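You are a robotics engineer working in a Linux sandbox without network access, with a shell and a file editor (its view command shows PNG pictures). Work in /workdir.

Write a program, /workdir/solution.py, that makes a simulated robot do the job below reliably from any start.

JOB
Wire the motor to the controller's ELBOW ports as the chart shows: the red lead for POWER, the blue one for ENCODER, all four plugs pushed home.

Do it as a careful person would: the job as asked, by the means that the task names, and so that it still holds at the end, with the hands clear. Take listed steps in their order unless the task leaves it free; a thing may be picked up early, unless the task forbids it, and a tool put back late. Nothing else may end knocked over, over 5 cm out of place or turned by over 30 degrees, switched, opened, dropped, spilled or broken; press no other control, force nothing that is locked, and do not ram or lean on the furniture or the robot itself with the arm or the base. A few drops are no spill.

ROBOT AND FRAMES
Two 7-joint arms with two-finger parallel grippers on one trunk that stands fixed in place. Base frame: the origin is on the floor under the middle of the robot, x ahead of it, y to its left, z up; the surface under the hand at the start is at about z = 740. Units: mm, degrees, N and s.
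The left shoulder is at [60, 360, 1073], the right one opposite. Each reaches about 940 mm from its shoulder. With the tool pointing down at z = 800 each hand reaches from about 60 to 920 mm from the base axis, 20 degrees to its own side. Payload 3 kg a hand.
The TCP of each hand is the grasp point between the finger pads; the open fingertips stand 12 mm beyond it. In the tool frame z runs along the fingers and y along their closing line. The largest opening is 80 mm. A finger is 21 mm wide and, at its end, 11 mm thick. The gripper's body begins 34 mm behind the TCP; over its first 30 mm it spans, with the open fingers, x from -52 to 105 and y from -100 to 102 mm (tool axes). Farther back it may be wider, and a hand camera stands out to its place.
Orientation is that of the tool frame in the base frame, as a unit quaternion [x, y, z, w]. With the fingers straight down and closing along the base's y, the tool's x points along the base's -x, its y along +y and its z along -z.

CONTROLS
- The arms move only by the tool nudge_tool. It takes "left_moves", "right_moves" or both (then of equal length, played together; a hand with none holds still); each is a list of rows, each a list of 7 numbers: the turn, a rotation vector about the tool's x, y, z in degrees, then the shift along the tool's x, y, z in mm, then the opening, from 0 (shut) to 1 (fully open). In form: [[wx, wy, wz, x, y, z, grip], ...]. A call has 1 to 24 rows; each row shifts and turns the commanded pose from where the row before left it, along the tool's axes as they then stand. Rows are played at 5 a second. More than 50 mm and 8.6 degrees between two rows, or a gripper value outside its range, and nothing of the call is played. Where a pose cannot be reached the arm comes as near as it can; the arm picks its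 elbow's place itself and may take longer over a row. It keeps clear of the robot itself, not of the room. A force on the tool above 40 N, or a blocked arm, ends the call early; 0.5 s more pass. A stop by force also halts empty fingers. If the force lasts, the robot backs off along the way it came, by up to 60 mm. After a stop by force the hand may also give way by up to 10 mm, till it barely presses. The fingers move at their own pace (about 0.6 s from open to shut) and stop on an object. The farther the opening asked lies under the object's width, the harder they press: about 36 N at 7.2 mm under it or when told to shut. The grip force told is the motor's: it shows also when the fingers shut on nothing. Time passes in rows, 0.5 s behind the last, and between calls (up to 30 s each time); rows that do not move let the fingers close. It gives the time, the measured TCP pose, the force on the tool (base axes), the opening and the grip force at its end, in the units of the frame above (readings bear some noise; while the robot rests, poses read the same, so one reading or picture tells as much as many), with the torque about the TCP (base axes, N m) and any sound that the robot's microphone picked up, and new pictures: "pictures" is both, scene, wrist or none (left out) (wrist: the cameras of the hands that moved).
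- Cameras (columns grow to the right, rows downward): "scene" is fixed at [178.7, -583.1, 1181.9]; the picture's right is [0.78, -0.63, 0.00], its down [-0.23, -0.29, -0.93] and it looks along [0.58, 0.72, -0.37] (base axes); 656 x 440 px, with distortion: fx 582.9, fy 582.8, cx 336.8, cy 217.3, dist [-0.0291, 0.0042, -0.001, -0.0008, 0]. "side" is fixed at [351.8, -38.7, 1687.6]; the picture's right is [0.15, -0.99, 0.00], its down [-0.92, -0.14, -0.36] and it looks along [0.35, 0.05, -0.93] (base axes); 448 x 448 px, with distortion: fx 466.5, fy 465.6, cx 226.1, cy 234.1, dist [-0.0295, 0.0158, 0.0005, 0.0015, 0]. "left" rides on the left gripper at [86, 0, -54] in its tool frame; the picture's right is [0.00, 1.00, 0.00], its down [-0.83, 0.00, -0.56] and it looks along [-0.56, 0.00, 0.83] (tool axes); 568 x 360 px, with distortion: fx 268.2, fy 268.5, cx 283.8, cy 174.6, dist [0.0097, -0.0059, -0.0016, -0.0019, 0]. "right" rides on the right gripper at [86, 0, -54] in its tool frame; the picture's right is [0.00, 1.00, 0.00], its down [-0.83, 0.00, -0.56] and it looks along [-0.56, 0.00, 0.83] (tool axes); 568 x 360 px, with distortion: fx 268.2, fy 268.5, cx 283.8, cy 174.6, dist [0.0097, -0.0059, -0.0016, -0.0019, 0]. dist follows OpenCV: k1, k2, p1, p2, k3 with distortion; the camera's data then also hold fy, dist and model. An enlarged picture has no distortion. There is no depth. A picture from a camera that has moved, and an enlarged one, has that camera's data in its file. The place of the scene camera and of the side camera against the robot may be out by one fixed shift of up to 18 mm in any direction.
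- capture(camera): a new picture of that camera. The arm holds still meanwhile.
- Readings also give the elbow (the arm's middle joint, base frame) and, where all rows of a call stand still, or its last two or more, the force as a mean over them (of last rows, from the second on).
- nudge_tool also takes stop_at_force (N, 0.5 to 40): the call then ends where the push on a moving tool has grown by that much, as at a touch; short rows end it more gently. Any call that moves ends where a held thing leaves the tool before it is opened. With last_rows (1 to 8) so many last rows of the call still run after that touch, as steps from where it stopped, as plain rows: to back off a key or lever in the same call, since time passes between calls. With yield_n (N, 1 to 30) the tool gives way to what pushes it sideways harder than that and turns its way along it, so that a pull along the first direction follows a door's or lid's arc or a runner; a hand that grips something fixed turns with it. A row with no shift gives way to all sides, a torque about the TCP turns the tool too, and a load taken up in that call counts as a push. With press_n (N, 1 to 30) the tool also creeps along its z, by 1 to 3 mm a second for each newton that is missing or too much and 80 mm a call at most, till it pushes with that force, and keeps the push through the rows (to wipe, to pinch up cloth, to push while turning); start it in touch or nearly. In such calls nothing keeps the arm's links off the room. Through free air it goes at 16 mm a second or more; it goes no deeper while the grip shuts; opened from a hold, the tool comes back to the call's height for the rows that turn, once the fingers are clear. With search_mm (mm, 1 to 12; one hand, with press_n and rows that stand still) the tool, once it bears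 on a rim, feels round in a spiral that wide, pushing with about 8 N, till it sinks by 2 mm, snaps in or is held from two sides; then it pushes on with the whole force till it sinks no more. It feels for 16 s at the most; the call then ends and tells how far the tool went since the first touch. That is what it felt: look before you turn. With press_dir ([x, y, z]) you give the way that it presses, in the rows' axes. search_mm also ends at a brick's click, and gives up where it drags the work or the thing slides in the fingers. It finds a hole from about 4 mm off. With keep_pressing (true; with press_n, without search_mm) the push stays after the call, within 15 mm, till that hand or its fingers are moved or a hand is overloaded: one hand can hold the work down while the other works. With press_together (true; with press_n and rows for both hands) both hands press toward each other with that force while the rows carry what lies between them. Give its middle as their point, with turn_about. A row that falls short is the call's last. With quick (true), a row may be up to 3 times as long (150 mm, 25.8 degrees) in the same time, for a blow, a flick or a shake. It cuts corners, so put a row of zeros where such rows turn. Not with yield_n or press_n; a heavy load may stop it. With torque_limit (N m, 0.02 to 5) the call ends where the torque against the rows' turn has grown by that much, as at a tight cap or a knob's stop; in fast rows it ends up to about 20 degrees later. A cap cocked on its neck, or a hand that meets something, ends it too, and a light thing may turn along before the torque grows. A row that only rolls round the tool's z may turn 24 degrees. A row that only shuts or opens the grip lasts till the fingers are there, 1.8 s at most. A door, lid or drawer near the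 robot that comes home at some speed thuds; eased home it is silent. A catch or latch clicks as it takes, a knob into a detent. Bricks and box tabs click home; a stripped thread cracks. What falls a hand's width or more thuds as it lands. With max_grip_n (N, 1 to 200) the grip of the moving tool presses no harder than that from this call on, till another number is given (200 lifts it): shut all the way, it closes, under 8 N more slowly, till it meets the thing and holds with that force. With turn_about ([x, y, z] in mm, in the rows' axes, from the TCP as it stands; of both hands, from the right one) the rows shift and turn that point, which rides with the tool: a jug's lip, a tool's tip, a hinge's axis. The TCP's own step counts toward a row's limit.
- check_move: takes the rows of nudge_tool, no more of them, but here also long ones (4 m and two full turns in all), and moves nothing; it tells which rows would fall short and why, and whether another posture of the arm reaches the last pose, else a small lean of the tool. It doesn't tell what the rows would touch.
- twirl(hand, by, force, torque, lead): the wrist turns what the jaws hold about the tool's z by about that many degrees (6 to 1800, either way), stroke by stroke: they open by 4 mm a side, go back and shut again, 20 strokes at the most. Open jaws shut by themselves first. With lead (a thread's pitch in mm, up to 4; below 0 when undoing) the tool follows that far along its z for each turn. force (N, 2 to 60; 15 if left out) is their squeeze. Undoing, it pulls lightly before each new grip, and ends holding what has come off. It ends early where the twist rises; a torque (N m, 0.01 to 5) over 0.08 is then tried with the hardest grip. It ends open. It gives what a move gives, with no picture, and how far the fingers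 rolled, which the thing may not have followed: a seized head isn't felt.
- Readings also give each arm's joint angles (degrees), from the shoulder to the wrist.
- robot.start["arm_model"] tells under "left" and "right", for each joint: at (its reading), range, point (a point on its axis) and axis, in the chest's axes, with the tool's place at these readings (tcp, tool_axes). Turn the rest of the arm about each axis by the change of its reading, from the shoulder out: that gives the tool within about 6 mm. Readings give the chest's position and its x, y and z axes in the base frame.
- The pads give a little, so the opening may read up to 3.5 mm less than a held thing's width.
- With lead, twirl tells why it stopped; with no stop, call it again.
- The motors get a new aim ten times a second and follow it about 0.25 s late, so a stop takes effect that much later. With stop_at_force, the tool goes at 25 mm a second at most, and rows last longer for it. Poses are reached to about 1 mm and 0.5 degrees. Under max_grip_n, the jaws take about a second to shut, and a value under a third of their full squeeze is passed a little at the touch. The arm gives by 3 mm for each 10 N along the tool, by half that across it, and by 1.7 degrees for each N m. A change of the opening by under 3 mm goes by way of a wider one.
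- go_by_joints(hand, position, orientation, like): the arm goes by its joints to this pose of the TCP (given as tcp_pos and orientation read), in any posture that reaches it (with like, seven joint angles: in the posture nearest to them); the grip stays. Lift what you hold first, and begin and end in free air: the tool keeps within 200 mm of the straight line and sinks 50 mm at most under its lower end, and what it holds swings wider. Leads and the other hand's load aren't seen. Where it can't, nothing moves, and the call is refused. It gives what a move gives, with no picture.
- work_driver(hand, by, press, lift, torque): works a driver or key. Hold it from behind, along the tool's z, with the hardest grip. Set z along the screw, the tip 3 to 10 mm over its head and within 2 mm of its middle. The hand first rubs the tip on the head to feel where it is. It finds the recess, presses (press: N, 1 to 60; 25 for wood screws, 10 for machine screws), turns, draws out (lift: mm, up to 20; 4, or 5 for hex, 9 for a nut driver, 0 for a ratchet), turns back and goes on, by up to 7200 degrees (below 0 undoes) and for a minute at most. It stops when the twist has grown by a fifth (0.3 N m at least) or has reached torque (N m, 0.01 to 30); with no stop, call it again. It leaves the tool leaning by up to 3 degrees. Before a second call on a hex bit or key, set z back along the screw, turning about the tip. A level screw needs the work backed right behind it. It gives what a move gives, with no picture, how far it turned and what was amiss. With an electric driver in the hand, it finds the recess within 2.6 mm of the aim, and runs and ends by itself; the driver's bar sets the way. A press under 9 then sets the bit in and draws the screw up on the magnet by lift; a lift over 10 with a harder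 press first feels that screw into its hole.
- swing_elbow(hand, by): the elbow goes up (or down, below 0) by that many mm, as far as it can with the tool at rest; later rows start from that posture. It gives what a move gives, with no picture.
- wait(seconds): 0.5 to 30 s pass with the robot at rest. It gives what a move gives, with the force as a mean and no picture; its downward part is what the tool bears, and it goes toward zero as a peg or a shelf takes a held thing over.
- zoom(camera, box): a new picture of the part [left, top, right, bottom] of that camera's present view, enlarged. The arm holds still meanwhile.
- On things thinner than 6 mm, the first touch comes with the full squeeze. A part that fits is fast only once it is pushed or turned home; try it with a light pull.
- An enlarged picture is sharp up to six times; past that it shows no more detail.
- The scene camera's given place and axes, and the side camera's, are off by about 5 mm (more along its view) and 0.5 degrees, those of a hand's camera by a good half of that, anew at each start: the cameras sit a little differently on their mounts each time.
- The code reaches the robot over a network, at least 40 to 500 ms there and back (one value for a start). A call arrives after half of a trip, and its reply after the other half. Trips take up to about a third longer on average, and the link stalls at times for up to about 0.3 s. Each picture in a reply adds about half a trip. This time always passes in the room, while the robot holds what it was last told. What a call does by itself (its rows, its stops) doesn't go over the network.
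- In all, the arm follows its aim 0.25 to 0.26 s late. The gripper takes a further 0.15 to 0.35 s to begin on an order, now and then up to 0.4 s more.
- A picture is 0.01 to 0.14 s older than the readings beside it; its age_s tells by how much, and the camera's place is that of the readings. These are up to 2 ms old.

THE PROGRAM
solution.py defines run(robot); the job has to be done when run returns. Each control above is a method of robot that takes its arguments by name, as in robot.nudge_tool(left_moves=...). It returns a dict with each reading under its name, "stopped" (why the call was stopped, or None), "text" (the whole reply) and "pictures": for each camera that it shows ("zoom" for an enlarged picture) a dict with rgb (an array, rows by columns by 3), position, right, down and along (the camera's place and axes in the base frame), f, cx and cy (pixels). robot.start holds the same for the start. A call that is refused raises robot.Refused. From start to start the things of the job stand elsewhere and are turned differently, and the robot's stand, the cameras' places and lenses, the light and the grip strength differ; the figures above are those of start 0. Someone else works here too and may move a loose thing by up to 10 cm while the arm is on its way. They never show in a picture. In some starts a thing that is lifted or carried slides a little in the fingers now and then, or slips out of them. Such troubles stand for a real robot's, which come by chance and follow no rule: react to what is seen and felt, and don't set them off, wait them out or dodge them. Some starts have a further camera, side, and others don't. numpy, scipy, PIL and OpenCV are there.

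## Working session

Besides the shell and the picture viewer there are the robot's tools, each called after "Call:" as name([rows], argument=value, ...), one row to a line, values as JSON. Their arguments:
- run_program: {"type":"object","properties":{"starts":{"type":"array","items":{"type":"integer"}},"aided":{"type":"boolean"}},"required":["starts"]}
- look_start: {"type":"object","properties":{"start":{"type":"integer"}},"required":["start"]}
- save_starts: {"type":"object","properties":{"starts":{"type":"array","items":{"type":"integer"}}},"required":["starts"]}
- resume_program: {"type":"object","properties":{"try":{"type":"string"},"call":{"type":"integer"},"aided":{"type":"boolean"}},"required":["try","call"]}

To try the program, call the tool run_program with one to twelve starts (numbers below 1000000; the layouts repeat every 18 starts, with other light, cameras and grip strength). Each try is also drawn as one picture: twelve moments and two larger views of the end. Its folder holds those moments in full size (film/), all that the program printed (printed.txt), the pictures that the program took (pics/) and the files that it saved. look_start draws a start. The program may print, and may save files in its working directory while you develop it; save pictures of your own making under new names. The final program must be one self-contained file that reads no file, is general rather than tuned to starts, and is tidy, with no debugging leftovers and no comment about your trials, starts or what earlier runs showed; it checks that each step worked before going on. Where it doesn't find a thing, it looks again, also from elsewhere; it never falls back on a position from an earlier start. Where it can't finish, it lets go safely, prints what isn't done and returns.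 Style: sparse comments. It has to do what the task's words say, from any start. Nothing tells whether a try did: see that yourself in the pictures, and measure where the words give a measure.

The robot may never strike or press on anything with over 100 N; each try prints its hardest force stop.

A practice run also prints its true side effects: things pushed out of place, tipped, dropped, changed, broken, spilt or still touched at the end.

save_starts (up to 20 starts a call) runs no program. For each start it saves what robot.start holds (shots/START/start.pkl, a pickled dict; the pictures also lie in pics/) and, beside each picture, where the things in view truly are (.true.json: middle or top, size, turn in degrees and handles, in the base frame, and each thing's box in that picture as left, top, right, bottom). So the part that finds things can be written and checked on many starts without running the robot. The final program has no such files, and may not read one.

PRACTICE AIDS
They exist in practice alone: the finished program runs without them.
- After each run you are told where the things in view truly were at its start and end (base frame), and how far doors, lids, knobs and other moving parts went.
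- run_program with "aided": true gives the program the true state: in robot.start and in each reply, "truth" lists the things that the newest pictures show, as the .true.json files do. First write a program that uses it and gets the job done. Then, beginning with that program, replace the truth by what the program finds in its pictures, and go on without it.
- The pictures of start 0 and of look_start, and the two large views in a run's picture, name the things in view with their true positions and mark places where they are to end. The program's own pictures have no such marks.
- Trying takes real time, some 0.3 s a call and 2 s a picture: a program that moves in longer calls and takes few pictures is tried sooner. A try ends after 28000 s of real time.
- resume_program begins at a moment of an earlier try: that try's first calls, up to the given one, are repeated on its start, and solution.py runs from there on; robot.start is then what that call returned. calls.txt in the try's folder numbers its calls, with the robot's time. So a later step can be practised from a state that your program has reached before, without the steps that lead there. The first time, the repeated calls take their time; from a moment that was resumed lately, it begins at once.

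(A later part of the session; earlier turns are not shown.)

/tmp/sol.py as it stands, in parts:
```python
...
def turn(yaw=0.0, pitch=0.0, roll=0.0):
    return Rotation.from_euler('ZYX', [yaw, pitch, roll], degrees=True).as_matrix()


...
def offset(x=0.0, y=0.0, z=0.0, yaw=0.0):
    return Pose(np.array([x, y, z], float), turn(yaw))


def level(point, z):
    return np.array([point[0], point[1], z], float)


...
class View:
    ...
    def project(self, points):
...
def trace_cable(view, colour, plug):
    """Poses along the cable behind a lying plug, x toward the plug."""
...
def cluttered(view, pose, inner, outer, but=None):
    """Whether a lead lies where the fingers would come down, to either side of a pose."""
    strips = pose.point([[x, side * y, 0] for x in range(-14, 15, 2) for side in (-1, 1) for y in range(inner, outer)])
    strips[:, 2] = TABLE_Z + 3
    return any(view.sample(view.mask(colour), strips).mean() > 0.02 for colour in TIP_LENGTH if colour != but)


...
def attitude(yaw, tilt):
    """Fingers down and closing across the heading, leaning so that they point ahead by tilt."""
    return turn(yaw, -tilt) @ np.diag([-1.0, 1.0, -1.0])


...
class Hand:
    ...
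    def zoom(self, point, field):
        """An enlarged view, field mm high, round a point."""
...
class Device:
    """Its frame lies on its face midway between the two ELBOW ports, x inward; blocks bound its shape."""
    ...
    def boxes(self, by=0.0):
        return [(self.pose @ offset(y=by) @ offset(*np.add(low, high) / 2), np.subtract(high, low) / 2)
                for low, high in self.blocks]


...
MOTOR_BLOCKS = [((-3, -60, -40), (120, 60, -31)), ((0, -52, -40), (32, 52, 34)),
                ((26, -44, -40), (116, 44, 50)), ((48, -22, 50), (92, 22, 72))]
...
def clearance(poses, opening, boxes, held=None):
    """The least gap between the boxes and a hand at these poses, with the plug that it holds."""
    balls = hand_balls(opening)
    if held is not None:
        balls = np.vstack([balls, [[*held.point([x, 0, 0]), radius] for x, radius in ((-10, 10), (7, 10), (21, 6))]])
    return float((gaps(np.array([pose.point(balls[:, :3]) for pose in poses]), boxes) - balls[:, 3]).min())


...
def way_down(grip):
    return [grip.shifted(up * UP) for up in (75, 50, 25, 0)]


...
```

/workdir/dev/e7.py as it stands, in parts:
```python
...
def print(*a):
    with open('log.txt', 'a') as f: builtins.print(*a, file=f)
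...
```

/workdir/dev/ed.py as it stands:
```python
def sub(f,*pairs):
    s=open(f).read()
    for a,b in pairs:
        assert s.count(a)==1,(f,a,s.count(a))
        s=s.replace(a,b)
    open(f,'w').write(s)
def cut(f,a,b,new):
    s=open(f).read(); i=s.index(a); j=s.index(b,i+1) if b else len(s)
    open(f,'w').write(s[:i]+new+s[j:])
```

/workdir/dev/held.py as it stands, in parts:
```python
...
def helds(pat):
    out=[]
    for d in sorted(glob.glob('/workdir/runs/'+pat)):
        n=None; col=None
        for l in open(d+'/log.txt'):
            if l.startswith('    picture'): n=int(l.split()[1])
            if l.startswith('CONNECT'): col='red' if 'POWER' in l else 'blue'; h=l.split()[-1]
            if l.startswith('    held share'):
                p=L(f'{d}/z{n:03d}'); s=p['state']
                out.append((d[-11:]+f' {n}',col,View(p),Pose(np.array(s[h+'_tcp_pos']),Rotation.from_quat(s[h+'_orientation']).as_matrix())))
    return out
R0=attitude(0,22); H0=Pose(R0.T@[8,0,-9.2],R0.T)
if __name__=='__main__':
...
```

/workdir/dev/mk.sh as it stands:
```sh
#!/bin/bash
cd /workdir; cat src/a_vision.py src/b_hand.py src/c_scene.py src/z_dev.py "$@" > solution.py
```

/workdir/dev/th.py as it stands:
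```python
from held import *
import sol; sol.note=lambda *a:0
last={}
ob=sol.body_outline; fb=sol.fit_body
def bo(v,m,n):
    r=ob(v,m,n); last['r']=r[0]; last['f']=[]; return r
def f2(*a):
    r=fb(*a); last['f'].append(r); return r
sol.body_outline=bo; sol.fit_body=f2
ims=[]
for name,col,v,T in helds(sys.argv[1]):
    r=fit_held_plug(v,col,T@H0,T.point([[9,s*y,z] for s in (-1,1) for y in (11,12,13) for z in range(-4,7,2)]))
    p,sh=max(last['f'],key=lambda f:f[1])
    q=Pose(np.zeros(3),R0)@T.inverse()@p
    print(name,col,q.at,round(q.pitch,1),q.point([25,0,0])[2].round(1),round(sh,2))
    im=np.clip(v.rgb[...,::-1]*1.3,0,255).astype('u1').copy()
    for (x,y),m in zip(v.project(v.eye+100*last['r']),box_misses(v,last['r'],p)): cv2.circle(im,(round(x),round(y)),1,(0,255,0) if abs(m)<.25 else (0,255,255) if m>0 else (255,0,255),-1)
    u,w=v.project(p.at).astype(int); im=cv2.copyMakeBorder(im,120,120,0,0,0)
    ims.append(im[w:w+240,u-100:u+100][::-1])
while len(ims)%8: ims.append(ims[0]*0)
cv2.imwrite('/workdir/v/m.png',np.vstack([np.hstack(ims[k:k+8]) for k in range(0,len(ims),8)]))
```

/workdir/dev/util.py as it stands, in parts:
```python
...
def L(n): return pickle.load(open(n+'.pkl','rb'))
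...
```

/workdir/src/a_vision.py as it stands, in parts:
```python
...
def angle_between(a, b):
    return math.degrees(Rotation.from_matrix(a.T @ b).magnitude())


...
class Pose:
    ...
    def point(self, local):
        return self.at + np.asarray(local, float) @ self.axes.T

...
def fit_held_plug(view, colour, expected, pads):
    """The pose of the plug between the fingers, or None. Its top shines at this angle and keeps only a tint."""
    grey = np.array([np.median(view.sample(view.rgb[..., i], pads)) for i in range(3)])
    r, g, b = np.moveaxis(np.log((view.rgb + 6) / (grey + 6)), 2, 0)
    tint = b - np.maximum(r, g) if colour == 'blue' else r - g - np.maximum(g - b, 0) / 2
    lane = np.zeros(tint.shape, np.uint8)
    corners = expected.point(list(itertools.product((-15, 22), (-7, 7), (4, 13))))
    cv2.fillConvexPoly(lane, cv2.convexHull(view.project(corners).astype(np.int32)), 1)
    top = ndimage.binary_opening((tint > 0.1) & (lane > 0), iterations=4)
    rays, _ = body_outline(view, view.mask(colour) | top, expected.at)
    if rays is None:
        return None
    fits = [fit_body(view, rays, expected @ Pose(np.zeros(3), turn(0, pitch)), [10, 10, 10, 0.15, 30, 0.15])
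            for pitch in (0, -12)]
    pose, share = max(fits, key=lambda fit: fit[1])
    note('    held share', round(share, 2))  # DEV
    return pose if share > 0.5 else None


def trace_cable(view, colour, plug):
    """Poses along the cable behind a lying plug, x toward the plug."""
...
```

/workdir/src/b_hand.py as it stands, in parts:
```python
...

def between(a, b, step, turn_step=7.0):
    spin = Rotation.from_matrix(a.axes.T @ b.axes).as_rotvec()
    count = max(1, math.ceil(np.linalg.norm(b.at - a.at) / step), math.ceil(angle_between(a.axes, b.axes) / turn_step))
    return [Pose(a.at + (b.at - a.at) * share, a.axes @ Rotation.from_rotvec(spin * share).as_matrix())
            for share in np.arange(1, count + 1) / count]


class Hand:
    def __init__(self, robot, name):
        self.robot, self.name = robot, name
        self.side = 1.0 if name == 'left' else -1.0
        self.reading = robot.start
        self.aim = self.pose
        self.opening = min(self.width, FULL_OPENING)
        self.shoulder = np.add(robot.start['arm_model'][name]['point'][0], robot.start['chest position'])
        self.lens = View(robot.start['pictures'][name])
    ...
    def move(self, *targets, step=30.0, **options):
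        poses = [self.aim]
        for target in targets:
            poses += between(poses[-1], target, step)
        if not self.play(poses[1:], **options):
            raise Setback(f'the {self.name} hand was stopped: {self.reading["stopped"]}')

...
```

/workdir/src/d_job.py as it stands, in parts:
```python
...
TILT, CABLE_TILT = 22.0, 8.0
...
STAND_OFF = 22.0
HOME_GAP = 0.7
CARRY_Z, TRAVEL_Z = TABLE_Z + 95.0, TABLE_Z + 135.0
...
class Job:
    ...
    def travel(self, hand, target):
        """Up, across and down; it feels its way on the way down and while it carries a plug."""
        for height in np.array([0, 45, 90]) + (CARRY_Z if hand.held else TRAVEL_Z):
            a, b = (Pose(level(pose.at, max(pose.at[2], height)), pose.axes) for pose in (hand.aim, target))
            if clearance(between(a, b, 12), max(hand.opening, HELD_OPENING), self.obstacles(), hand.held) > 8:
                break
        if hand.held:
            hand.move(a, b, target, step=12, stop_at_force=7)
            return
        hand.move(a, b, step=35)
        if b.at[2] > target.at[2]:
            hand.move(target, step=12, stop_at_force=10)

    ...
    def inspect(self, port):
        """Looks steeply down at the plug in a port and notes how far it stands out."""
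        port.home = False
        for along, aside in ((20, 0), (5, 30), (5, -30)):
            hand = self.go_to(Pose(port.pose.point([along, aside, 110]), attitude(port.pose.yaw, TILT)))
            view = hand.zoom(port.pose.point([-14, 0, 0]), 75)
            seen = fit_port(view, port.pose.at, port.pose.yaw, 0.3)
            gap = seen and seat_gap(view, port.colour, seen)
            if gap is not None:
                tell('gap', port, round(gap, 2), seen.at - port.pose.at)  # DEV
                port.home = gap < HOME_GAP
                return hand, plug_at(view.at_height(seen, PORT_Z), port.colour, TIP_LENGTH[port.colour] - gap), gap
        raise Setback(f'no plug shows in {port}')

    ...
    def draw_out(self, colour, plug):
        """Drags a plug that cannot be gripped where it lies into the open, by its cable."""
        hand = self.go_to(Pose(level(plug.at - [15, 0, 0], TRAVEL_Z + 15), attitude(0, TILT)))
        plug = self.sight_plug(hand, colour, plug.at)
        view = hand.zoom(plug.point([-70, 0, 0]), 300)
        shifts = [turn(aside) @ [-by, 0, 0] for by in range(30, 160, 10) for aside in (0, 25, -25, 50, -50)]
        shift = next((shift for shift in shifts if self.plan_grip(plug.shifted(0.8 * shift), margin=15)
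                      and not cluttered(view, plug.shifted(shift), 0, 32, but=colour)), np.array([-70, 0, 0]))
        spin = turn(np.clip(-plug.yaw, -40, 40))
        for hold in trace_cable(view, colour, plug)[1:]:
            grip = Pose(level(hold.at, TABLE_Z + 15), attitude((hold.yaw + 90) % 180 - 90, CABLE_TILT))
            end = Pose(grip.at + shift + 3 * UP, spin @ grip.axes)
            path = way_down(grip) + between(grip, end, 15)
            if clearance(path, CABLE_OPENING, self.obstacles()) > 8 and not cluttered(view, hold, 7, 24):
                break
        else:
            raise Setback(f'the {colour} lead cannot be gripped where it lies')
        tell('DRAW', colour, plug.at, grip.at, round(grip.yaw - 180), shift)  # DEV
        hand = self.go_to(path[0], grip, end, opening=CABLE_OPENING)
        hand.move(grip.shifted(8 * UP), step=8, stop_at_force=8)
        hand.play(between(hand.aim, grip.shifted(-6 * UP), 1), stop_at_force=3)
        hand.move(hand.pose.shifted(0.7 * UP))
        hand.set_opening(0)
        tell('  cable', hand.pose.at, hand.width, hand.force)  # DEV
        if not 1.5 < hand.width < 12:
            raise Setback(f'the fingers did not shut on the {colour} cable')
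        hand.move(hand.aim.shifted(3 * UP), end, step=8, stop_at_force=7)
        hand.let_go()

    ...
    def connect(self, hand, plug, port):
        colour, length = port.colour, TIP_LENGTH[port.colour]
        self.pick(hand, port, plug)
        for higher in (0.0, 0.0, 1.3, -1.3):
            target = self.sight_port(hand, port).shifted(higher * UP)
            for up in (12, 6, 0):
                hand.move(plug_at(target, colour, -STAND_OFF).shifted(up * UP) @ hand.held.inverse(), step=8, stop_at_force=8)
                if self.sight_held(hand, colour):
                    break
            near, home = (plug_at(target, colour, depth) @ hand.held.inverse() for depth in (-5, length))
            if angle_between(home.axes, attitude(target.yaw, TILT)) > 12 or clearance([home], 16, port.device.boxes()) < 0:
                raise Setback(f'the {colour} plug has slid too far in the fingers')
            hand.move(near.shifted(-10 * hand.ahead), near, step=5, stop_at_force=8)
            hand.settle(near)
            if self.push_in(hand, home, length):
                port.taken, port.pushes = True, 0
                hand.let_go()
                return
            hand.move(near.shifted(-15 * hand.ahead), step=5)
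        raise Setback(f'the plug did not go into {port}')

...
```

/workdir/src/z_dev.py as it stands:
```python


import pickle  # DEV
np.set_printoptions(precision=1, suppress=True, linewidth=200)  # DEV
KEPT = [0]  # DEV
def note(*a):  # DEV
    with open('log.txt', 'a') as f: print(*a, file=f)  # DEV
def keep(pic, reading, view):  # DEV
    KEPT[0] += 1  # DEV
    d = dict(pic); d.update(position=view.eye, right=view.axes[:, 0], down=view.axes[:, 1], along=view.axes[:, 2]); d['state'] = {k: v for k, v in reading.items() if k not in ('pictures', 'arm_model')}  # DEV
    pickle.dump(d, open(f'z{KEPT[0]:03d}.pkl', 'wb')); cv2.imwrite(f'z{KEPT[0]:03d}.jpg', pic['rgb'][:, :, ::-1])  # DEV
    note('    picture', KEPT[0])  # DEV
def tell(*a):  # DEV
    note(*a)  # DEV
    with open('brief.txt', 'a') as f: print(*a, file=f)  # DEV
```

```bash
cd /workdir && grep 'left \[530. 160. 930.\]' runs/015_start12/log.txt | head -30; grep 'left \[530. 160. 930.\]' runs/015_start9/log.txt | awk 'NR%3==0' | head; grep -n 'stopped\|short' runs/015_start12/log.txt | cut -c1-220 | head
```

```text
    2.1 left [530. 160. 930.] [-0.6 -0.7 -0.7] [-0.6 -0.5 -0.2] 79.6 
    60.3 left [530. 160. 930.] [-1.5 -0.1  0.8] [ 0.4 -0.3  0. ] 79.6 
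    131.6 left [530. 160. 930.] [ 0.5  0.5 -0.1] [ 0.8  0.1 -0.4] 79.9 
    193.8 left [530. 160. 930.] [ 1.9 -1.1 -1.3] [ 0.3  0.2 -0.5] 79.5 
    238.1 left [530. 160. 930.] [ 0.6  1.4 -1.2] [ 0.   0.3 -1. ] 80.1 
    302.6 left [530. 160. 930.] [ 0.4 -0.9  0.2] [1.6 0.6 0.1] 80.0 
    357.3 left [530. 160. 930.] [ 1.3  0.7 -3.5] [-0.6  0.7 -1.3] 79.6 
    398.3 left [530. 160. 930.] [-0.5 -0.6 -1.2] [ 0.4  0.  -0.7] 80.2 
    439.2 left [530. 160. 930.] [ 0.9  0.3 -3. ] [-1.   0.5 -0.2] 79.8 
    484.3 left [530. 160. 930.] [ 1.5 -0.3 -4.3] [-0.7  0.7 -0.5] 79.8 
    528.7 left [530. 160. 930.] [ 2.1  0.3 -4.2] [ 0.4 -0.8 -0.4] 79.5 
    575.5 left [530. 160. 930.] [ 0.7 -0.9 -5. ] [ 0.3 -0.5 -0.1] 79.8 
    619.5 left [530. 160. 930.] [ 0.1 -0.2 -3.5] [ 0.2 -0.5  1.1] 79.7 
    659.5 left [530. 160. 930.] [ 2.5 -1.5 -6.7] [ 1.  -0.4  0.3] 79.8 
    705.5 left [530. 160. 930.] [ 0.1  1.1 -5.7] [ 1.2 -0.3  0. ] 79.9 
    735.6 left [530. 160. 930.] [ 1.2  0.6 -6.2] [ 0.4 -0.1  0. ] 79.9 
    781.0 left [530. 160. 930.] [ 2.   0.7 -4.5] [-0.1  0.  -0.3] 79.6 
    806.3 left [530. 160. 930.] [ 1.6  1.3 -7. ] [-1.2 -0.4  1.1] 79.4 
    830.3 left [530. 160. 930.] [ 0.9 -0.3 -6.2] [ 0.3 -0.6  0. ] 79.7 
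    871.8 left [530. 160. 930.] [ 2.8 -1.3 -8. ] [ 0.5 -0.1 -0.4] 80.0 
    897.4 left [530. 160. 930.] [ 2.7 -0.2 -9.1] [ 1.1  0.6 -0.7] 79.6 
    924.2 left [530. 160. 930.] [ 4.   0.  -8.5] [-0.4  0.8  0.5] 80.2 
    949.3 left [530. 160. 930.] [ 2.   0.7 -7.5] [ 0.4 -1.2  0.3] 80.2 
    975.9 left [530. 160. 930.] [ 4.6 -0.4 -5.7] [-0.2 -0.9 -0.7] 79.9 
    1001.0 left [530. 160. 930.] [ 4.6 -1.1 -7.1] [ 0.  -0.8  0.3] 79.9 
    1026.8 left [530. 160. 930.] [ 1.8 -1.1 -7.1] [ 0.9 -0.6 -0.4] 79.7 
    1052.6 left [530. 160. 930.] [-1.9  1.2  0.6] [ 0.   0.4 -0.4] 80.1 
    1099.4 left [530. 160. 930.] [-2.1  0.   1.5] [0.8 0.2 0. ] 80.1 
    1140.9 left [530. 160. 930.] [-0.2  0.1  0. ] [ 0.4 -0.4 -0.2] 79.5 
    1182.0 left [530. 160. 930.] [-2.3  3.   0.2] [-0.5  0.1  0.7] 80.0 
    106.2 left [530. 160. 930.] [-1.7 -1.   0.9] [-0.5  0.4 -0.1] 80.0 
    289.9 left [530. 160. 930.] [ 0.6 -1.5  1.1] [ 0.3 -0.6 -0.4] 79.9 
    450.9 left [530. 160. 930.] [-0.8 -2.1  1.1] [ 0.3 -0.1  0.3] 79.8 
    616.1 left [530. 160. 930.] [ 1.3 -3.4 -1. ] [-0.2 -0.2  0.5] 80.0 
    793.0 left [530. 160. 930.] [ 2.3 -4.7 -2.6] [-1.   0.7 -0.8] 79.8 
    964.7 left [530. 160. 930.] [ 1.6 -1.  -5.5] [ 0.6 -0.7  0.2] 80.0 
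    1019.9 left [530. 160. 930.] [ 2.8 -0.9 -2.2] [-0.3 -0.5  0.4] 80.0 
    1111.2 left [530. 160. 930.] [ 0.1 -2.2 -3.2] [-0.3  1.1  0.8] 80.0 
    1170.0 left [530. 160. 930.] [ 0.3 -2.  -2.8] [-0.4  0.6 -0.4] 80.0 
    1227.8 left [530. 160. 930.] [ 1.4 -3.5 -4.7] [-0.2 -0.4  0.3] 80.0 
1505:    1047.3 left [799.4  70.  789.2] [ 4.5  0.8 -7.3] [-0.6 -0.1  0.9] 32.3 stopped in row 5 (left hand): the force on the tool changed by as much as was asked; the commanded pose now lies on the row's line, as far a
1506:SETBACK the left hand was stopped: stopped in row 5 (left hand): the force on the tool changed by as much as was asked; the commanded pose now lies on the row's line, as far along as the tool got
```

```bash
cd /workdir && python3 - <<'EOF'
import sys; sys.path.insert(0,'/workdir/dev')
from ed import *
cut('/workdir/src/b_hand.py','def between(','class Hand:','''def blend(a, b, share):
    spin = Rotation.from_matrix(a.axes.T @ b.axes).as_rotvec()
    return Pose(a.at + (b.at - a.at) * share, a.axes @ Rotation.from_rotvec(spin * share).as_matrix())


def between(a, b, step, turn_step=7.0):
    count = max(1, math.ceil(np.linalg.norm(b.at - a.at) / step), math.ceil(angle_between(a.axes, b.axes) / turn_step))
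    return [blend(a, b, share) for share in np.arange(1, count + 1) / count]


''')
sub('/workdir/src/d_job.py',('''        hand.move(a, b, step=35)
''','''        hand.move(a, b, step=35)
        hand.aim = blend(hand.aim, hand.pose, 0.2)  # rows are relative, so the aim is kept from drifting
'''),
('''        if b.at[2] > target.at[2]:''','''        if b.at[2] > target.at[2] + 1:'''))
EOF
dev/mk.sh src/d_job.py; cat > dev/b.sh <<'EOF'
#!/bin/bash
# brief of runs: b.sh 016
cd /workdir
for d in runs/$1_*; do echo "== $d"; grep -v '^  red\|^  blue\|^motor\|^controller\|^room\|^mount\|^slid\|^touch\|lying' $d/brief.txt | sed 's/([^)]*)//g' | cut -c1-${2:-200}; done
EOF
chmod +x dev/b.sh
```

```text
(no output)
```

Call:
run_program(starts=[9,17,10,12])

```text
start 9: the program ran to its end; ended at 555 s after 418 calls; force stops 0; side effects: none; picture: runs/016_start9/film.png
truly, at the start (base frame, mm): red lead middle [586.0, 38.0, 743.0]; red plug middle [717.0, 236.0, 747.0], turned -95.0 degrees; red plug middle [679.0, -182.0, 747.0], turned -95.0 degrees; blue lead middle [605.0, 103.0, 743.0]; blue plug middle [712.0, 173.0, 747.0], turned -113.0 degrees; blue plug middle [636.0, -23.0, 747.0], turned -111.0 degrees; elbow motor middle [851.0, -182.0, 796.0], turned -103.0 degrees
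truly, at the end (base frame, mm): red lead middle [641.0, 5.0, 754.0]; red plug middle [761.0, 149.0, 780.0], turned -94.0 degrees; red plug middle [772.0, -189.0, 780.0], turned -103.0 degrees; blue lead middle [683.0, -67.0, 761.0]; blue plug middle [752.0, 1.0, 780.0], turned -95.0 degrees; blue plug middle [786.0, -141.0, 780.0], turned -103.0 degrees
All four plugs are home.
547

start 17: the program ran to its end; ended at 380 s after 282 calls; force stops 0; side effects: none; picture: runs/016_start17/film.png
truly, at the start (base frame, mm): red lead middle [634.0, -94.0, 743.0]; red plug middle [701.0, 137.0, 747.0], turned -74.0 degrees; red plug middle [814.0, -267.0, 747.0], turned -74.0 degrees; blue lead middle [605.0, -51.0, 743.0]; blue plug middle [693.0, 42.0, 747.0], turned -98.0 degrees; blue plug middle [665.0, -166.0, 747.0], turned -98.0 degrees; black arm controller middle [846.0, 123.0, 783.0], turned -86.0 degrees
truly, at the end (base frame, mm): red lead middle [634.0, -94.0, 743.0]; red plug middle [701.0, 137.0, 747.0], turned -74.0 degrees; red plug middle [814.0, -267.0, 747.0], turned -74.0 degrees; blue lead middle [679.0, -35.0, 765.0]; blue plug middle [778.0, 44.0, 780.0], turned -86.0 degrees; blue plug middle [750.0, -115.0, 780.0], turned -87.0 degrees
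Not done: no plug is home in the controller's POWER port; no plug is home in the motor's POWER port. Last setback: the red lead cannot be gripped where it lies.
[the red lead cannot be gripped where it lies] [the red lead cannot be gripped where it lies] [the red lead cannot be gripped where it lies] [the red lead cannot be gripped where it lies] [the red lead cannot be gripped where it lies] 370

start 10: the program ran to its end; ended at 538 s after 412 calls; force stops 0; side effects: none; picture: runs/016_start10/film.png
truly, at the start (base frame, mm): red lead middle [555.0, -107.0, 743.0]; red plug middle [690.0, 89.0, 747.0], turned -96.0 degrees; red plug middle [643.0, -329.0, 747.0], turned -96.0 degrees; blue lead middle [642.0, -236.0, 743.0]; blue plug middle [644.0, -107.0, 747.0], turned -55.0 degrees; blue plug middle [764.0, -279.0, 747.0], turned -55.0 degrees; black arm controller middle [844.0, 16.0, 783.0], turned -103.0 degrees
truly, at the end (base frame, mm): red lead middle [591.0, -59.0, 743.0]; red plug middle [690.0, 92.0, 747.0], turned -125.0 degrees; red plug middle [644.0, -325.0, 747.0], turned -131.0 degrees; blue lead middle [709.0, -117.0, 767.0]; blue plug middle [767.0, -21.0, 779.0], turned -103.0 degrees; blue plug middle [797.0, -216.0, 780.0], turned -88.0 degrees
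Not done: no plug is home in the controller's POWER port; no plug is home in the motor's POWER port. Last setback: the red plug has slid too far in the fingers.
[the blue plug has slid too far in the fingers] [the blue plug has slid too far in the fingers] [the blue plug has slid too far in the fingers] [the red plug has slid too far in the fingers] [the red plug has slid too far in the fingers] 538

start 12: the program ran to its end; ended at 448 s after 403 calls; force stops 0; side effects: none; picture: runs/016_start12/film.png
truly, at the start (base frame, mm): red lead middle [674.0, 20.0, 745.0]; red plug middle [728.0, 237.0, 747.0], turned -89.0 degrees; red plug middle [732.0, -183.0, 747.0], turned -89.0 degrees; blue lead middle [559.0, 65.0, 743.0]; blue plug middle [655.0, 153.0, 747.0], turned -102.0 degrees; blue plug middle [611.0, -53.0, 747.0], turned -102.0 degrees; black arm controller middle [849.0, 158.0, 783.0], turned -86.0 degrees
truly, at the end (base frame, mm): red lead middle [724.0, 39.0, 757.0]; red plug middle [769.0, 227.0, 780.0], turned -86.0 degrees; red plug middle [784.0, -130.0, 780.0], turned -93.0 degrees; blue lead middle [700.0, -2.0, 764.0]; blue plug middle [781.0, 79.0, 780.0], turned -87.0 degrees; blue plug middle [789.0, -80.0, 780.0], turned -93.0 degrees
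All four plugs are home.
[the red plug has slid too far in the fingers] 440
```

```bash
cd /workdir; dev/b.sh 016
```

```text
== runs/016_start10
CONNECT the motor's ENCODER port right
  port [ 0.3  1.4 -0.2] 0.1 20 blue
  held None None None 15.4 25.1 [ 0.2  0.6 -0.3]
  held [ 3.2  0.6 -8.6] 0.1 0.0 15.4 24.7 [-0.2  1.  -0.2]
  push -4.7/-1 -4.8/0 -3.2/-0 -1.2/-0 -1.0/1 -0.2/4 0.7/3 1.5/5 3.3/4 4.4/7 5.1/9 5.3/10 6.0/11 7.5/10 8.5/9 10.1/11 10.2/15 10.3/17 10.3/20 10.4/24
gap the motor's ENCODER port 0.14 [-1.6  0.8  1.4]
CONNECT the controller's ENCODER port right
  port [-0.9  2.9  1.5] 0.1 20 blue
  held [ 3.7  0.8 -5.8] -14.7 -0.1 15.1 25.2 [-1.   0.1 -1.1]
SETBACK the blue plug has slid too far in the fingers
CONNECT the controller's ENCODER port right
  port [-1.4  2.8  1. ] 0.2 20 blue
  held [ 3.6  0.9 -5.5] -14.8 0.2 15.0 24.4 [-0.2 -1.8 -0.4]
SETBACK the blue plug has slid too far in the fingers
CONNECT the controller's ENCODER port right
  port [-1.   2.9  0.8] 0.2 20 blue
  held [ 4.7  0.2 -6.1] -9.3 0.0 15.4 24.8 [-1.2 -0.7  0. ]
SETBACK the blue plug has slid too far in the fingers
CONNECT the controller's ENCODER port right
  port [-1.5  2.9  0.9] 0.2 20 blue
  held None None None 15.5 24.6 [ 0.7  0.  -0.6]
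  held [ 3.6  0.6 -8.3] 0.5 0.2 15.5 24.9 [ 0.6 -0.3 -0.3]
  push -5.2/-0 -3.5/-0 -2.8/-0 -2.2/1 -1.2/3 -0.1/4 0.4/4 2.9/5 3.2/5 3.6/6 4.4/7 4.5/10 5.2/13 5.5/13 8.6/8 9.5/13 9.5/13 9.6/18 10.7/18 11.7/17 12.5/18 14.3/18 15.6/17
gap the controller's ENCODER port 0.55 [-0.6  2.4  0.4]
CONNECT the controller's POWER port left
  port [-0.3  1.5 -0.1] -0.1 20 red
  held [ 7.  -0.5 -5.2] -18.3 0.2 15.1 24.8 [ 0.3 -0.2  0.7]
SETBACK the red plug has slid too far in the fingers
CONNECT the controller's POWER port left
  port [-0.5  1.1  0.1] -0.3 20 red
  held [ 5.8 -0.5 -5.6] -17.7 0.4 15.1 24.9 [ 0.3 -0.8  0.1]
SETBACK the red plug has slid too far in the fingers
== runs/016_start12
CONNECT the controller's ENCODER port left
  port [ 0.2  0.4 -0.2] -0.3 20 blue
  held [ 7.3 -0.1 -9.8] 0.7 0.2 15.0 29.0 [-0.6  0.5 -0.6]
  push -4.6/0 -3.7/-0 -2.7/-0 -2.3/1 -1.0/0 -0.0/0 1.3/1 2.5/2 3.9/3 3.9/3 5.6/2 6.2/5 6.6/5 7.7/8 8.3/10 9.7/8 9.8/9 11.5/8 12.8/10 12.9/15 12.9/20 13.0/24
gap the controller's ENCODER port -0.2 [0.4 0.3 0.6]
CONNECT the motor's ENCODER port right
  port [ 0.3  0.  -0.1] 0.8 20 blue
  held None None None 15.2 29.4 [ 0.   0.2 -0.1]
  held [ 7.3 -0.8 -8.6] -0.2 0.2 15.2 29.1 [ 0.5 -0.2  0. ]
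  push -5.3/0 -4.1/-1 -2.4/-0 -1.8/0 -0.2/0 1.1/-0 2.4/1 3.0/3 3.6/5 5.8/2 6.2/5 6.9/6 7.5/8 7.7/10 8.0/11 9.9/9 11.2/10 12.7/10 12.7/14 12.7/19 12.8/22
gap the motor's ENCODER port -0.04 [-0.  -0.   0.6]
CONNECT the motor's POWER port right
  port [-0.  -0.2 -0.1] 0.6 20 red
  held None None None 15.1 29.0 [-0.4  0.2 -0.5]
  held [ 8.2 -0.6 -8.6] -0.3 0.2 15.1 29.1 [ 0.3 -0.3  0.1]
  push -4.8/0 -3.4/1 -2.1/-0 -0.8/0 0.1/-0 1.1/2 2.1/3 2.4/4 3.5/5 4.2/7 4.2/8 4.5/8 5.2/11 7.0/10 8.3/8 9.4/9 9.4/13 9.5/16 9.5/19 9.6/22
gap the motor's POWER port -0.32 [-0.4 -0.2  0.3]
CONNECT the controller's POWER port left
  port [-0.2  0.5  0. ] -0.4 20 red
  held [ 6.4 -0.1 -6.5] -16.4 -0.2 14.9 28.7 [-0.1 -0.7  0.5]
SETBACK the red plug has slid too far in the fingers
CONNECT the controller's POWER port left
  port [-0.2  0.7  0.1] -0.4 20 red
  held None None None 15.0 29.1 [ 0.   0.3 -0.8]
  held [ 7.4 -0.1 -9.4] 0.6 0.0 15.0 28.8 [ 0.1 -0.6  0.6]
  push -4.8/-0 -4.0/0 -3.2/-1 -1.9/-0 -0.6/-1 -0.0/1 1.4/2 2.0/4 2.4/3 3.6/6 4.0/6 4.9/9 5.8/12 7.8/8 9.4/10 9.4/9 9.5/15 9.5/18 9.5/21 9.7/25
gap the controller's POWER port -0.11 [0.6 0.7 0.8]
gap the controller's ENCODER port -0.06 [0.5 0.4 0.5]
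gap the motor's ENCODER port 0.1 [-0.3 -0.3  0.6]
gap the controller's POWER port -0.13 [0.3 0.5 0.8]
gap the motor's POWER port -0.04 [-0.3 -0.9  0.9]
== runs/016_start17
CONNECT the controller's ENCODER port left
  port [-0.1  0.   0.1] -0.2 20 blue
  held [ 6.9  0.2 -8.7] 0.4 -0.1 15.1 35.0 [ 0.4 -0.1  0.2]
  push -5.1/-0 -3.5/0 -2.5/-1 -1.1/-0 -0.1/-0 1.2/0 1.6/3 2.6/4 3.2/4 4.6/4 5.5/5 6.3/7 7.2/9 7.3/10 9.0/10 11.0/6 12.1/12 12.1/14 12.2/17 12.2/20 12.4/24
gap the controller's ENCODER port -0.03 [-0.5 -0.2  1. ]
CONNECT the motor's ENCODER port right
  port [ 0.7 -0.1 -0.1] 0.9 20 blue
  held None None None 15.1 34.9 [0.3 0.6 0.1]
  held [ 5.7 -0.1 -8.6] 0.2 0.1 15.1 35.1 [ 1.1 -0.1 -0.2]
  push -5.3/0 -4.2/0 -2.8/1 -1.4/0 -0.1/-0 0.7/0 1.9/1 2.4/3 3.8/3 5.0/4 6.0/5 6.1/6 6.8/8 7.3/9 9.0/8 10.5/9 11.2/10 11.8/10 12.0/15 12.0/17 12.1/21 12.1/25
gap the motor's ENCODER port -0.25 [-0.1 -0.2  0.9]
CONNECT the motor's POWER port None
SETBACK the red lead cannot be gripped where it lies
CONNECT the motor's POWER port None
SETBACK the red lead cannot be gripped where it lies
CONNECT the motor's POWER port None
SETBACK the red lead cannot be gripped where it lies
CONNECT the motor's POWER port None
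SETBACK the red lead cannot be gripped where it lies
CONNECT the motor's POWER port None
SETBACK the red lead cannot be gripped where it lies
== runs/016_start9
CONNECT the controller's ENCODER port left
  port [-0.5  0.3  0.3] -0.3 20 blue
  held None None None 15.2 20.8 [-0.7 -0.9 -0.6]
  held [ 6.7 -0.2 -8.7] 0.1 0.0 15.2 21.0 [ 0.4 -0.2  0.1]
  push -4.9/0 -4.3/-1 -2.0/0 -1.1/-0 -0.3/1 1.4/1 2.3/2 2.9/2 4.5/2 6.0/3 6.1/5 7.3/8 7.9/8 8.2/11 10.1/8 10.7/10 11.5/10 12.2/14 12.2/16 13.9/17 15.6/12
gap the controller's ENCODER port -0.15 [-0.1  0.2  0.6]
CONNECT the motor's ENCODER port right
  port [-0.  -0.2  0.1] 1.1 20 blue
  held None None None 15.1 20.9 [ 0.3 -0.7 -0.5]
  held [ 4.   0.3 -8.4] 0.4 0.1 15.1 20.9 [ 0.2  0.5 -0.2]
  push -4.7/1 -3.8/1 -2.7/0 -1.7/1 -0.6/0 0.4/3 1.6/3 1.6/3 3.9/3 4.6/5 4.8/6 5.6/8 5.8/9 6.6/11 8.9/8 10.5/9 10.8/12 10.9/15 10.9/18 11.1/22 11.6/23
gap the motor's ENCODER port -0.14 [-1.  -0.3  1.3]
CONNECT the controller's POWER port left
  port [-0.7  0.1  0.4] -0.3 20 red
  held None None None 15.4 20.8 [-0.6  0.7  0.9]
  held [ 7.8 -0.4 -7.9] 0.4 -0.1 15.4 20.8 [ 0.2  0.2 -0.5]
  push -4.9/-0 -3.9/-0 -2.4/-0 -1.2/1 0.1/1 0.6/2 1.0/3 2.5/4 3.2/6 3.9/8 4.3/10 6.4/9 7.5/9 8.8/9 9.1/15 9.1/16 9.2/19 10.8/19 12.2/18 13.5/17
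gap the controller's POWER port 0.28 [-0.1  0.2  1.3]
CONNECT the motor's POWER port right
  port [-0.5 -0.2  0. ] 1.0 20 red
  held None None None 15.4 20.4 [ 0.7 -0.1 -0.4]
  held [ 6.3  0.6 -8.3] -0.2 -0.0 15.4 21.1 [0.  0.3 0.6]
  push -5.0/-1 -3.8/-0 -2.3/0 -1.1/0 -0.3/0 0.8/2 1.8/3 2.2/5 3.1/5 3.6/9 4.6/9 5.0/12 7.1/9 8.2/10 8.9/11 8.9/12 9.0/15 9.0/20 9.1/21 10.3/23
gap the motor's POWER port 0.07 [-0.6  0.4  1.1]
gap the controller's ENCODER port -0.0 [-0.2  1.1  1.4]
gap the motor's ENCODER port -0.01 [-1.3 -0.   1.3]
gap the controller's POWER port 0.2 [-0.3  0.3  1. ]
gap the motor's POWER port 0.0 [-0.9  0.3  1.3]
```

```bash
cd /workdir && cp solution.py /tmp/sol.py && sed -i 's/h=l.split()\[-1\]/h=l.split()[-1]/; s/\[8,0,-9.2\]/[7.5,0,-9.0]/' dev/held.py && ./py dev/th.py '016_*' | cut -c1-70
```

```text
016_start10 47 blue [ 3.6  0.8 -6.5] -11.8 -1.4 0.48
016_start10 48 blue [ 3.2  0.6 -8.6] 0.1 -8.6 0.73
016_start10 62 blue [ 3.5  0.8 -6.5] -9.4 -2.4 0.49
016_start10 75 blue [ 3.7  1.  -5.6] -14.9 0.9 0.53
016_start10 88 blue [ 4.7  0.2 -5.2] -15.3 1.4 0.57
016_start10 101 blue [ 4.2  0.5 -6.9] -11.0 -2.1 0.49
016_start10 102 blue [ 3.5  0.6 -8.3] 0.5 -8.5 0.71
016_start10 116 red [ 7.1 -0.5 -5.4] -16.9 1.9 0.51
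016_start10 129 red [ 5.7 -0.6 -5.5] -17.7 2.1 0.51
016_start12 33 blue [ 7.6 -0.1 -9.8] 0.5 -10.1 0.64
016_start12 46 blue [ 7.  -1.2 -6.2] -15.1 0.3 0.43
016_start12 47 blue [ 7.2 -0.8 -8.6] -0.2 -8.5 0.68
016_start12 59 red [ 8.4 -0.8 -6.6] -12.6 -1.1 0.36
016_start12 60 red [ 8.1 -0.6 -8.6] -0.3 -8.4 0.63
016_start12 71 red [ 6.5 -0.1 -6.5] -16.9 0.8 0.5
016_start12 81 red [ 7.1 -0.  -6.7] -15.0 -0.2 0.46
016_start12 82 red [ 7.4 -0.1 -9.4] 0.6 -9.6 0.72
016_start17 32 blue [ 6.4  0.2 -5.4] -18.7 2.6 0.41
016_start17 44 blue [ 5.7 -0.2 -5.5] -14.6 0.7 0.46
016_start17 45 blue [ 5.8 -0.1 -8.6] 0.2 -8.7 0.75
/016_start9 44 blue [ 5.2 -0.4 -4.7] -24.8 5.8 0.43
/016_start9 45 blue [ 6.7 -0.2 -8.6] 0.1 -8.7 0.76
/016_start9 58 blue [ 3.6  0.1 -8.3] -11.3 -3.4 0.39
/016_start9 59 blue [ 4.   0.3 -8.4] 0.4 -8.6 0.7
/016_start9 71 red [ 7.1 -0.5 -5. ] -14.4 1.2 0.48
/016_start9 72 red [ 7.7 -0.4 -7.8] 0.4 -8.0 0.69
/016_start9 84 red [ 6.1 -0.  -5.9] -13.8 0.1 0.39
/016_start9 85 red [ 6.2  0.6 -8.3] -0.2 -8.2 0.74
```

View /workdir/v/m.png

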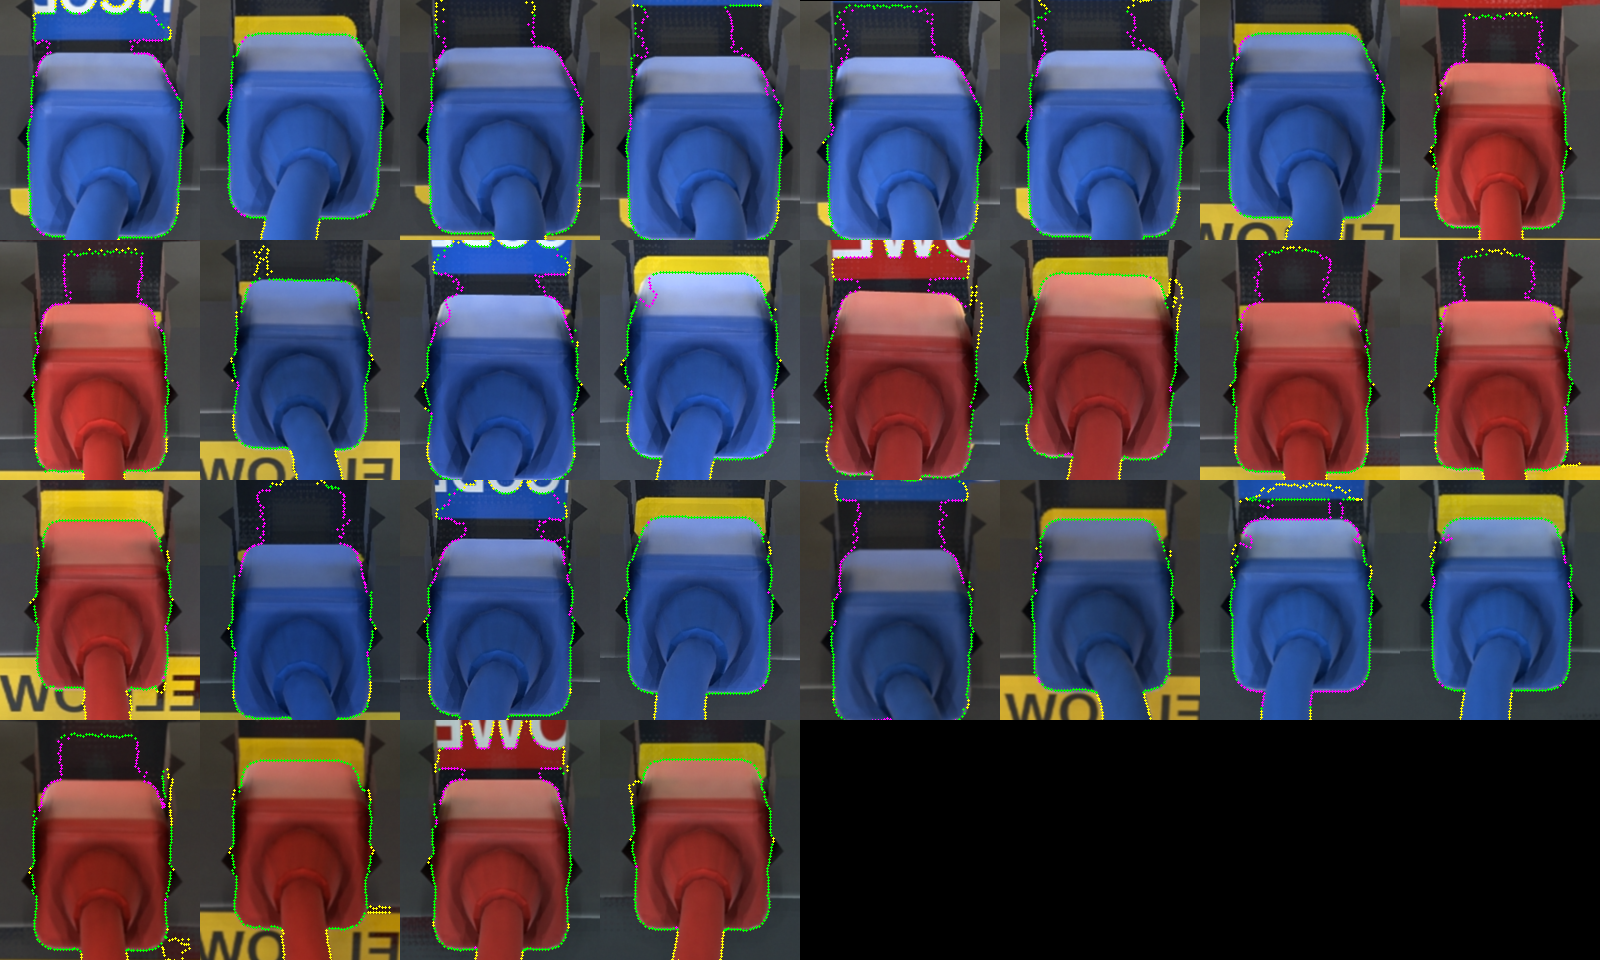

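```bash
cd /workdir && python3 - <<'EOF'
import sys; sys.path.insert(0,'/workdir/dev')
from ed import *
sub('/workdir/src/a_vision.py',
("top = ndimage.binary_opening((tint > 0.1) & (lane > 0), iterations=4)","top = ndimage.binary_opening((tint > 0.05) & (r + g + b > 0.7) & (lane > 0), iterations=4)"),
("return pose if share > 0.5 else None\n\n\ndef trace","return pose if share > 0.55 else None\n\n\ndef trace"))
sub('/workdir/src/d_job.py',("for up in (12, 6, 0):","for up in (5, 9, 1):"))
EOF
dev/mk.sh src/d_job.py; cp solution.py /tmp/sol.py; ./py dev/th.py '01[456]_*' | cut -c1-70 | paste - - | column -t -s$'\t'; grep -B3 'cannot be gripped' runs/016_start17/log.txt | head -8
```

```text
    picture 53
    lying red [ 814.2 -267.7  747.1] 16 0.81 0.0 0.21
    picture 54
SETBACK the red lead cannot be gripped where it lies
--
    picture 62
    lying red [ 814.2 -267.6  747.3] 16 0.82 0.0 0.2
    picture 63bash: column: command not found
```

```bash
cd /workdir && ./py dev/th.py '01[456]_*' | cut -c1-70 | paste - - ; cat > dev/tc.py <<'EOF'
from util import *
import sys; sys.path.insert(0,'/tmp')
import sol
from sol import *
sol.note=lambda *a:0
v=View(L('/workdir/runs/016_start17/z054')); plug=Pose(np.array([814.2,-267.7,747.2]),turn(16))
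im=v.rgb[...,::-1].astype('u1').copy()
M=Device('motor',-50,MOTOR_BLOCKS,Pose(np.array([823.3,-136.8,780]),turn(2.6))@offset(-60))
for h in trace_cable(v,'red',plug):
    g=Pose(level(h.at,755),attitude((h.yaw+90)%180-90,8))
    print(h.at,round(h.yaw),cluttered(v,h,7,24),round(clearance(way_down(g),22,M.boxes()),1))
    cv2.circle(im,tuple(v.project(h.at).astype(int)),2,(0,255,0),-1)
cv2.imwrite('/workdir/v/c.png',im)
EOF
./py dev/tc.py
```

```text
/014_start1 31 blue [ 2.1 -0.2 -7.9] 0.3 -8.0 0.7	/014_start1 33 blue [ 1.6 -0.7 -8.1] 0.2 -8.1 0.55
/014_start1 44 blue [ 2.2 -0.1 -8.8] -1.3 -8.2 0.57	/014_start1 46 blue [ 2.4 -0.3 -7.9] 0.5 -8.1 0.64
/014_start1 56 red [ 3.5 -0.4 -8.6] -0.3 -8.5 0.58	/014_start1 58 red [ 3.5 -0.3 -8.7] 0.3 -8.8 0.71
/014_start1 68 red [ 1.6 -0.  -9.4] -1.2 -8.9 0.56	/014_start1 70 red [ 2.6 -0.4 -9.7] 0.9 -10.1 0.72
/014_start3 43 blue [ 2.5 -0.2 -8. ] -0.9 -7.5 0.66	/014_start3 45 blue [ 3.   0.2 -8. ] 0.4 -8.2 0.73
/014_start3 58 blue [ 3.2  0.1 -8.1] 0.5 -8.4 0.72	/014_start3 61 blue [ 3.7 -0.1 -8.3] 0.1 -8.3 0.73
/014_start3 74 red [ 2.8 -0.5 -8.8] -1.5 -8.1 0.67	/014_start3 76 red [ 4.  -0.7 -9. ] 0.6 -9.2 0.76
/014_start3 92 red [ 2.7  0.3 -8. ] -0.3 -7.8 0.73	/014_start3 94 red [ 3.  -0.  -8.4] -4.7 -6.4 0.75
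/014_start9 45 blue [ 2.1 -0.3 -8.5] -1.4 -7.8 0.55	/014_start9 47 blue [ 1.7 -0.1 -8.1] 0.8 -8.5 0.62
/014_start9 60 blue [ 2.5  0.4 -7.6] 1.3 -8.2 0.63	/014_start9 62 blue [ 2.2 -0.  -7.7] 0.4 -7.8 0.69
/014_start9 64 blue [ 2.4  0.  -7.7] 0.6 -7.9 0.73	/014_start9 66 blue [ 2.6 -0.2 -7.7] 0.6 -7.9 0.71
/014_start9 68 blue [ 2.3  0.3 -8.1] 0.6 -8.3 0.67	015_start10 47 blue [ 5.  -0.4 -8. ] -1.1 -7.5 0.57
015_start10 48 blue [ 5.7  0.  -8. ] 0.0 -8.0 0.72	015_start12 33 blue [ 6.8  0.2 -8.5] -1.0 -8.1 0.7
015_start12 34 blue [ 7.5  0.1 -8.3] 0.1 -8.4 0.78	015_start17 32 blue [  5.3   0.4 -10.6] -9.0 -6.7 0.52
015_start17 33 blue [ 7.6  0.4 -9.1] -0.3 -9.0 0.77	/015_start9 45 blue [ 5.4 -0.4 -9. ] -5.0 -6.8 0.32
/015_start9 46 blue [ 7.  -0.6 -8.9] -0.0 -8.9 0.7	016_start10 47 blue [ 3.9  0.9 -8.6] -0.1 -8.6 0.67
016_start10 48 blue [ 3.3  0.6 -8.6] 0.0 -8.7 0.68	016_start10 62 blue [ 3.6  0.8 -8.2] -0.3 -8.1 0.67
016_start10 75 blue [ 3.9  0.9 -8.1] -0.3 -8.0 0.66	016_start10 88 blue [ 5.   0.2 -7.8] -0.6 -7.5 0.73
016_start10 101 blue [ 4.2  0.6 -8.9] -0.1 -8.8 0.68	016_start10 102 blue [ 3.6  0.6 -8.3] 0.5 -8.5 0.65
016_start10 116 red [ 7.5 -0.6 -8.3] -0.3 -8.1 0.76	016_start10 129 red [ 6.5 -0.7 -8.6] -0.2 -8.5 0.75
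016_start12 33 blue [  8.2  -0.  -10. ] 0.3 -10.2 0.68	016_start12 46 blue [ 7.7 -1.1 -8.9] -0.5 -8.7 0.7
016_start12 47 blue [ 7.5 -0.8 -8.7] -0.4 -8.5 0.66	016_start12 59 red [ 8.8 -0.8 -8.8] -0.7 -8.5 0.73
016_start12 60 red [ 8.6 -0.6 -8.7] -0.6 -8.4 0.71	016_start12 71 red [ 6.9 -0.1 -9.5] 0.5 -9.7 0.78
016_start12 81 red [ 7.3 -0.1 -9.3] 0.5 -9.6 0.74	016_start12 82 red [ 7.5 -0.1 -9.4] 0.6 -9.6 0.76
016_start17 32 blue [ 7.1  0.2 -8.8] 0.3 -8.9 0.76	016_start17 44 blue [ 6.1 -0.2 -8.2] 0.1 -8.2 0.74
016_start17 45 blue [ 5.9 -0.1 -8.6] 0.1 -8.7 0.75	/016_start9 44 blue [ 6.4 -0.4 -8.7] -0.7 -8.4 0.66
/016_start9 45 blue [ 6.7 -0.2 -8.7] 0.1 -8.7 0.69	/016_start9 58 blue [ 4.1  0.1 -8.5] 0.1 -8.6 0.69
/016_start9 59 blue [ 4.1  0.3 -8.4] 0.2 -8.5 0.66	/016_start9 71 red [ 7.4 -0.6 -7.6] -0.2 -7.5 0.69
/016_start9 72 red [ 7.8 -0.4 -7.9] 0.3 -8.0 0.71	/016_start9 84 red [ 6.7  0.  -8.4] -0.5 -8.2 0.77
/016_start9 85 red [ 6.7  0.7 -8.4] -0.4 -8.2 0.76	
[ 782.4 -276.4  744. ] 13 False -16.2
[ 775.5 -277.7  744. ] 10 False -15.6
```

View /workdir/v/c.png

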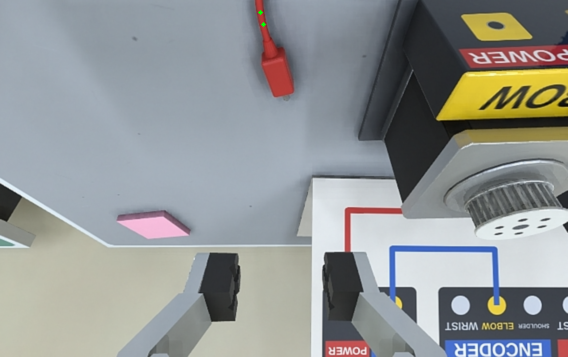

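```bash
cd /workdir && python3 - <<'EOF'
import sys; sys.path.insert(0,'/workdir/dev')
from ed import *
sub('/workdir/src/d_job.py',
("Pose(level(plug.at - [15, 0, 0], TRAVEL_Z + 15), attitude(0, TILT))","Pose(level(plug.at - [100, 0, 0], TRAVEL_Z + 25), attitude(0, 0))"),
("view = hand.zoom(plug.point([-70, 0, 0]), 300)","view = hand.zoom(plug.point([-70, 0, 0]), 250)"),
("HOME_GAP = 0.7","HOME_GAP = 0.5"),
("port.home = gap < HOME_GAP","port.home = gap < HOME_GAP * (2 if port.pushes else 1)"))
EOF
dev/mk.sh src/d_job.py; sed -i 's/^for d in.*/for d in runs\/$1_*; do echo "== $d"; python3 dev\/brief.py $d; done/' dev/b.sh; cat > dev/brief.py <<'EOF'
import sys,re
out=[]
for l in open(sys.argv[1]+'/brief.txt'):
    w=l.split()
    if not w: continue
    nums=lambda s:[float(x) for x in re.findall(r'-?\d+\.?\d*',s)]
    if w[0]=='CONNECT': out.append(f'\n{w[2][:3]}-{w[3][:3]} {w[-1][0]}')
    elif w[0]=='held':
        if w[1]=='None': out.append('h:None')
        else: n=nums(l); out.append(f'h({n[0]:.0f},{n[1]:.0f},{n[2]:.0f},p{n[3]:.0f})')
    elif w[0]=='port': n=nums(l); out.append(f'P({n[0]:.0f},{n[1]:.0f},{n[2]:.0f})' if max(map(abs,n[:3]))>1.5 else 'P')
    elif w[0]=='push':
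        t=[tuple(map(float,x.split('(')[0].split('/'))) for x in w[1:]]
        b=next((d for d,f in t if f>13.5),None); pk=max([f for d,f in t if b is None or d<b-1.5] or [0])
        out.append(f'push[pk{pk:.0f} bot{b} end{t[-1][0]:.0f}/{t[-1][1]:.0f}]')
    elif w[0]=='gap': out.append('g'+w[5])
    elif w[0]=='slid': out.append(f'slid{float(w[1]):.0f}')
    elif w[0] in('SETBACK','DRAW','cable'): out.append('\n  '+l.strip()[:150])
print(' '.join(out))
EOF
```

```text
(no output)
```

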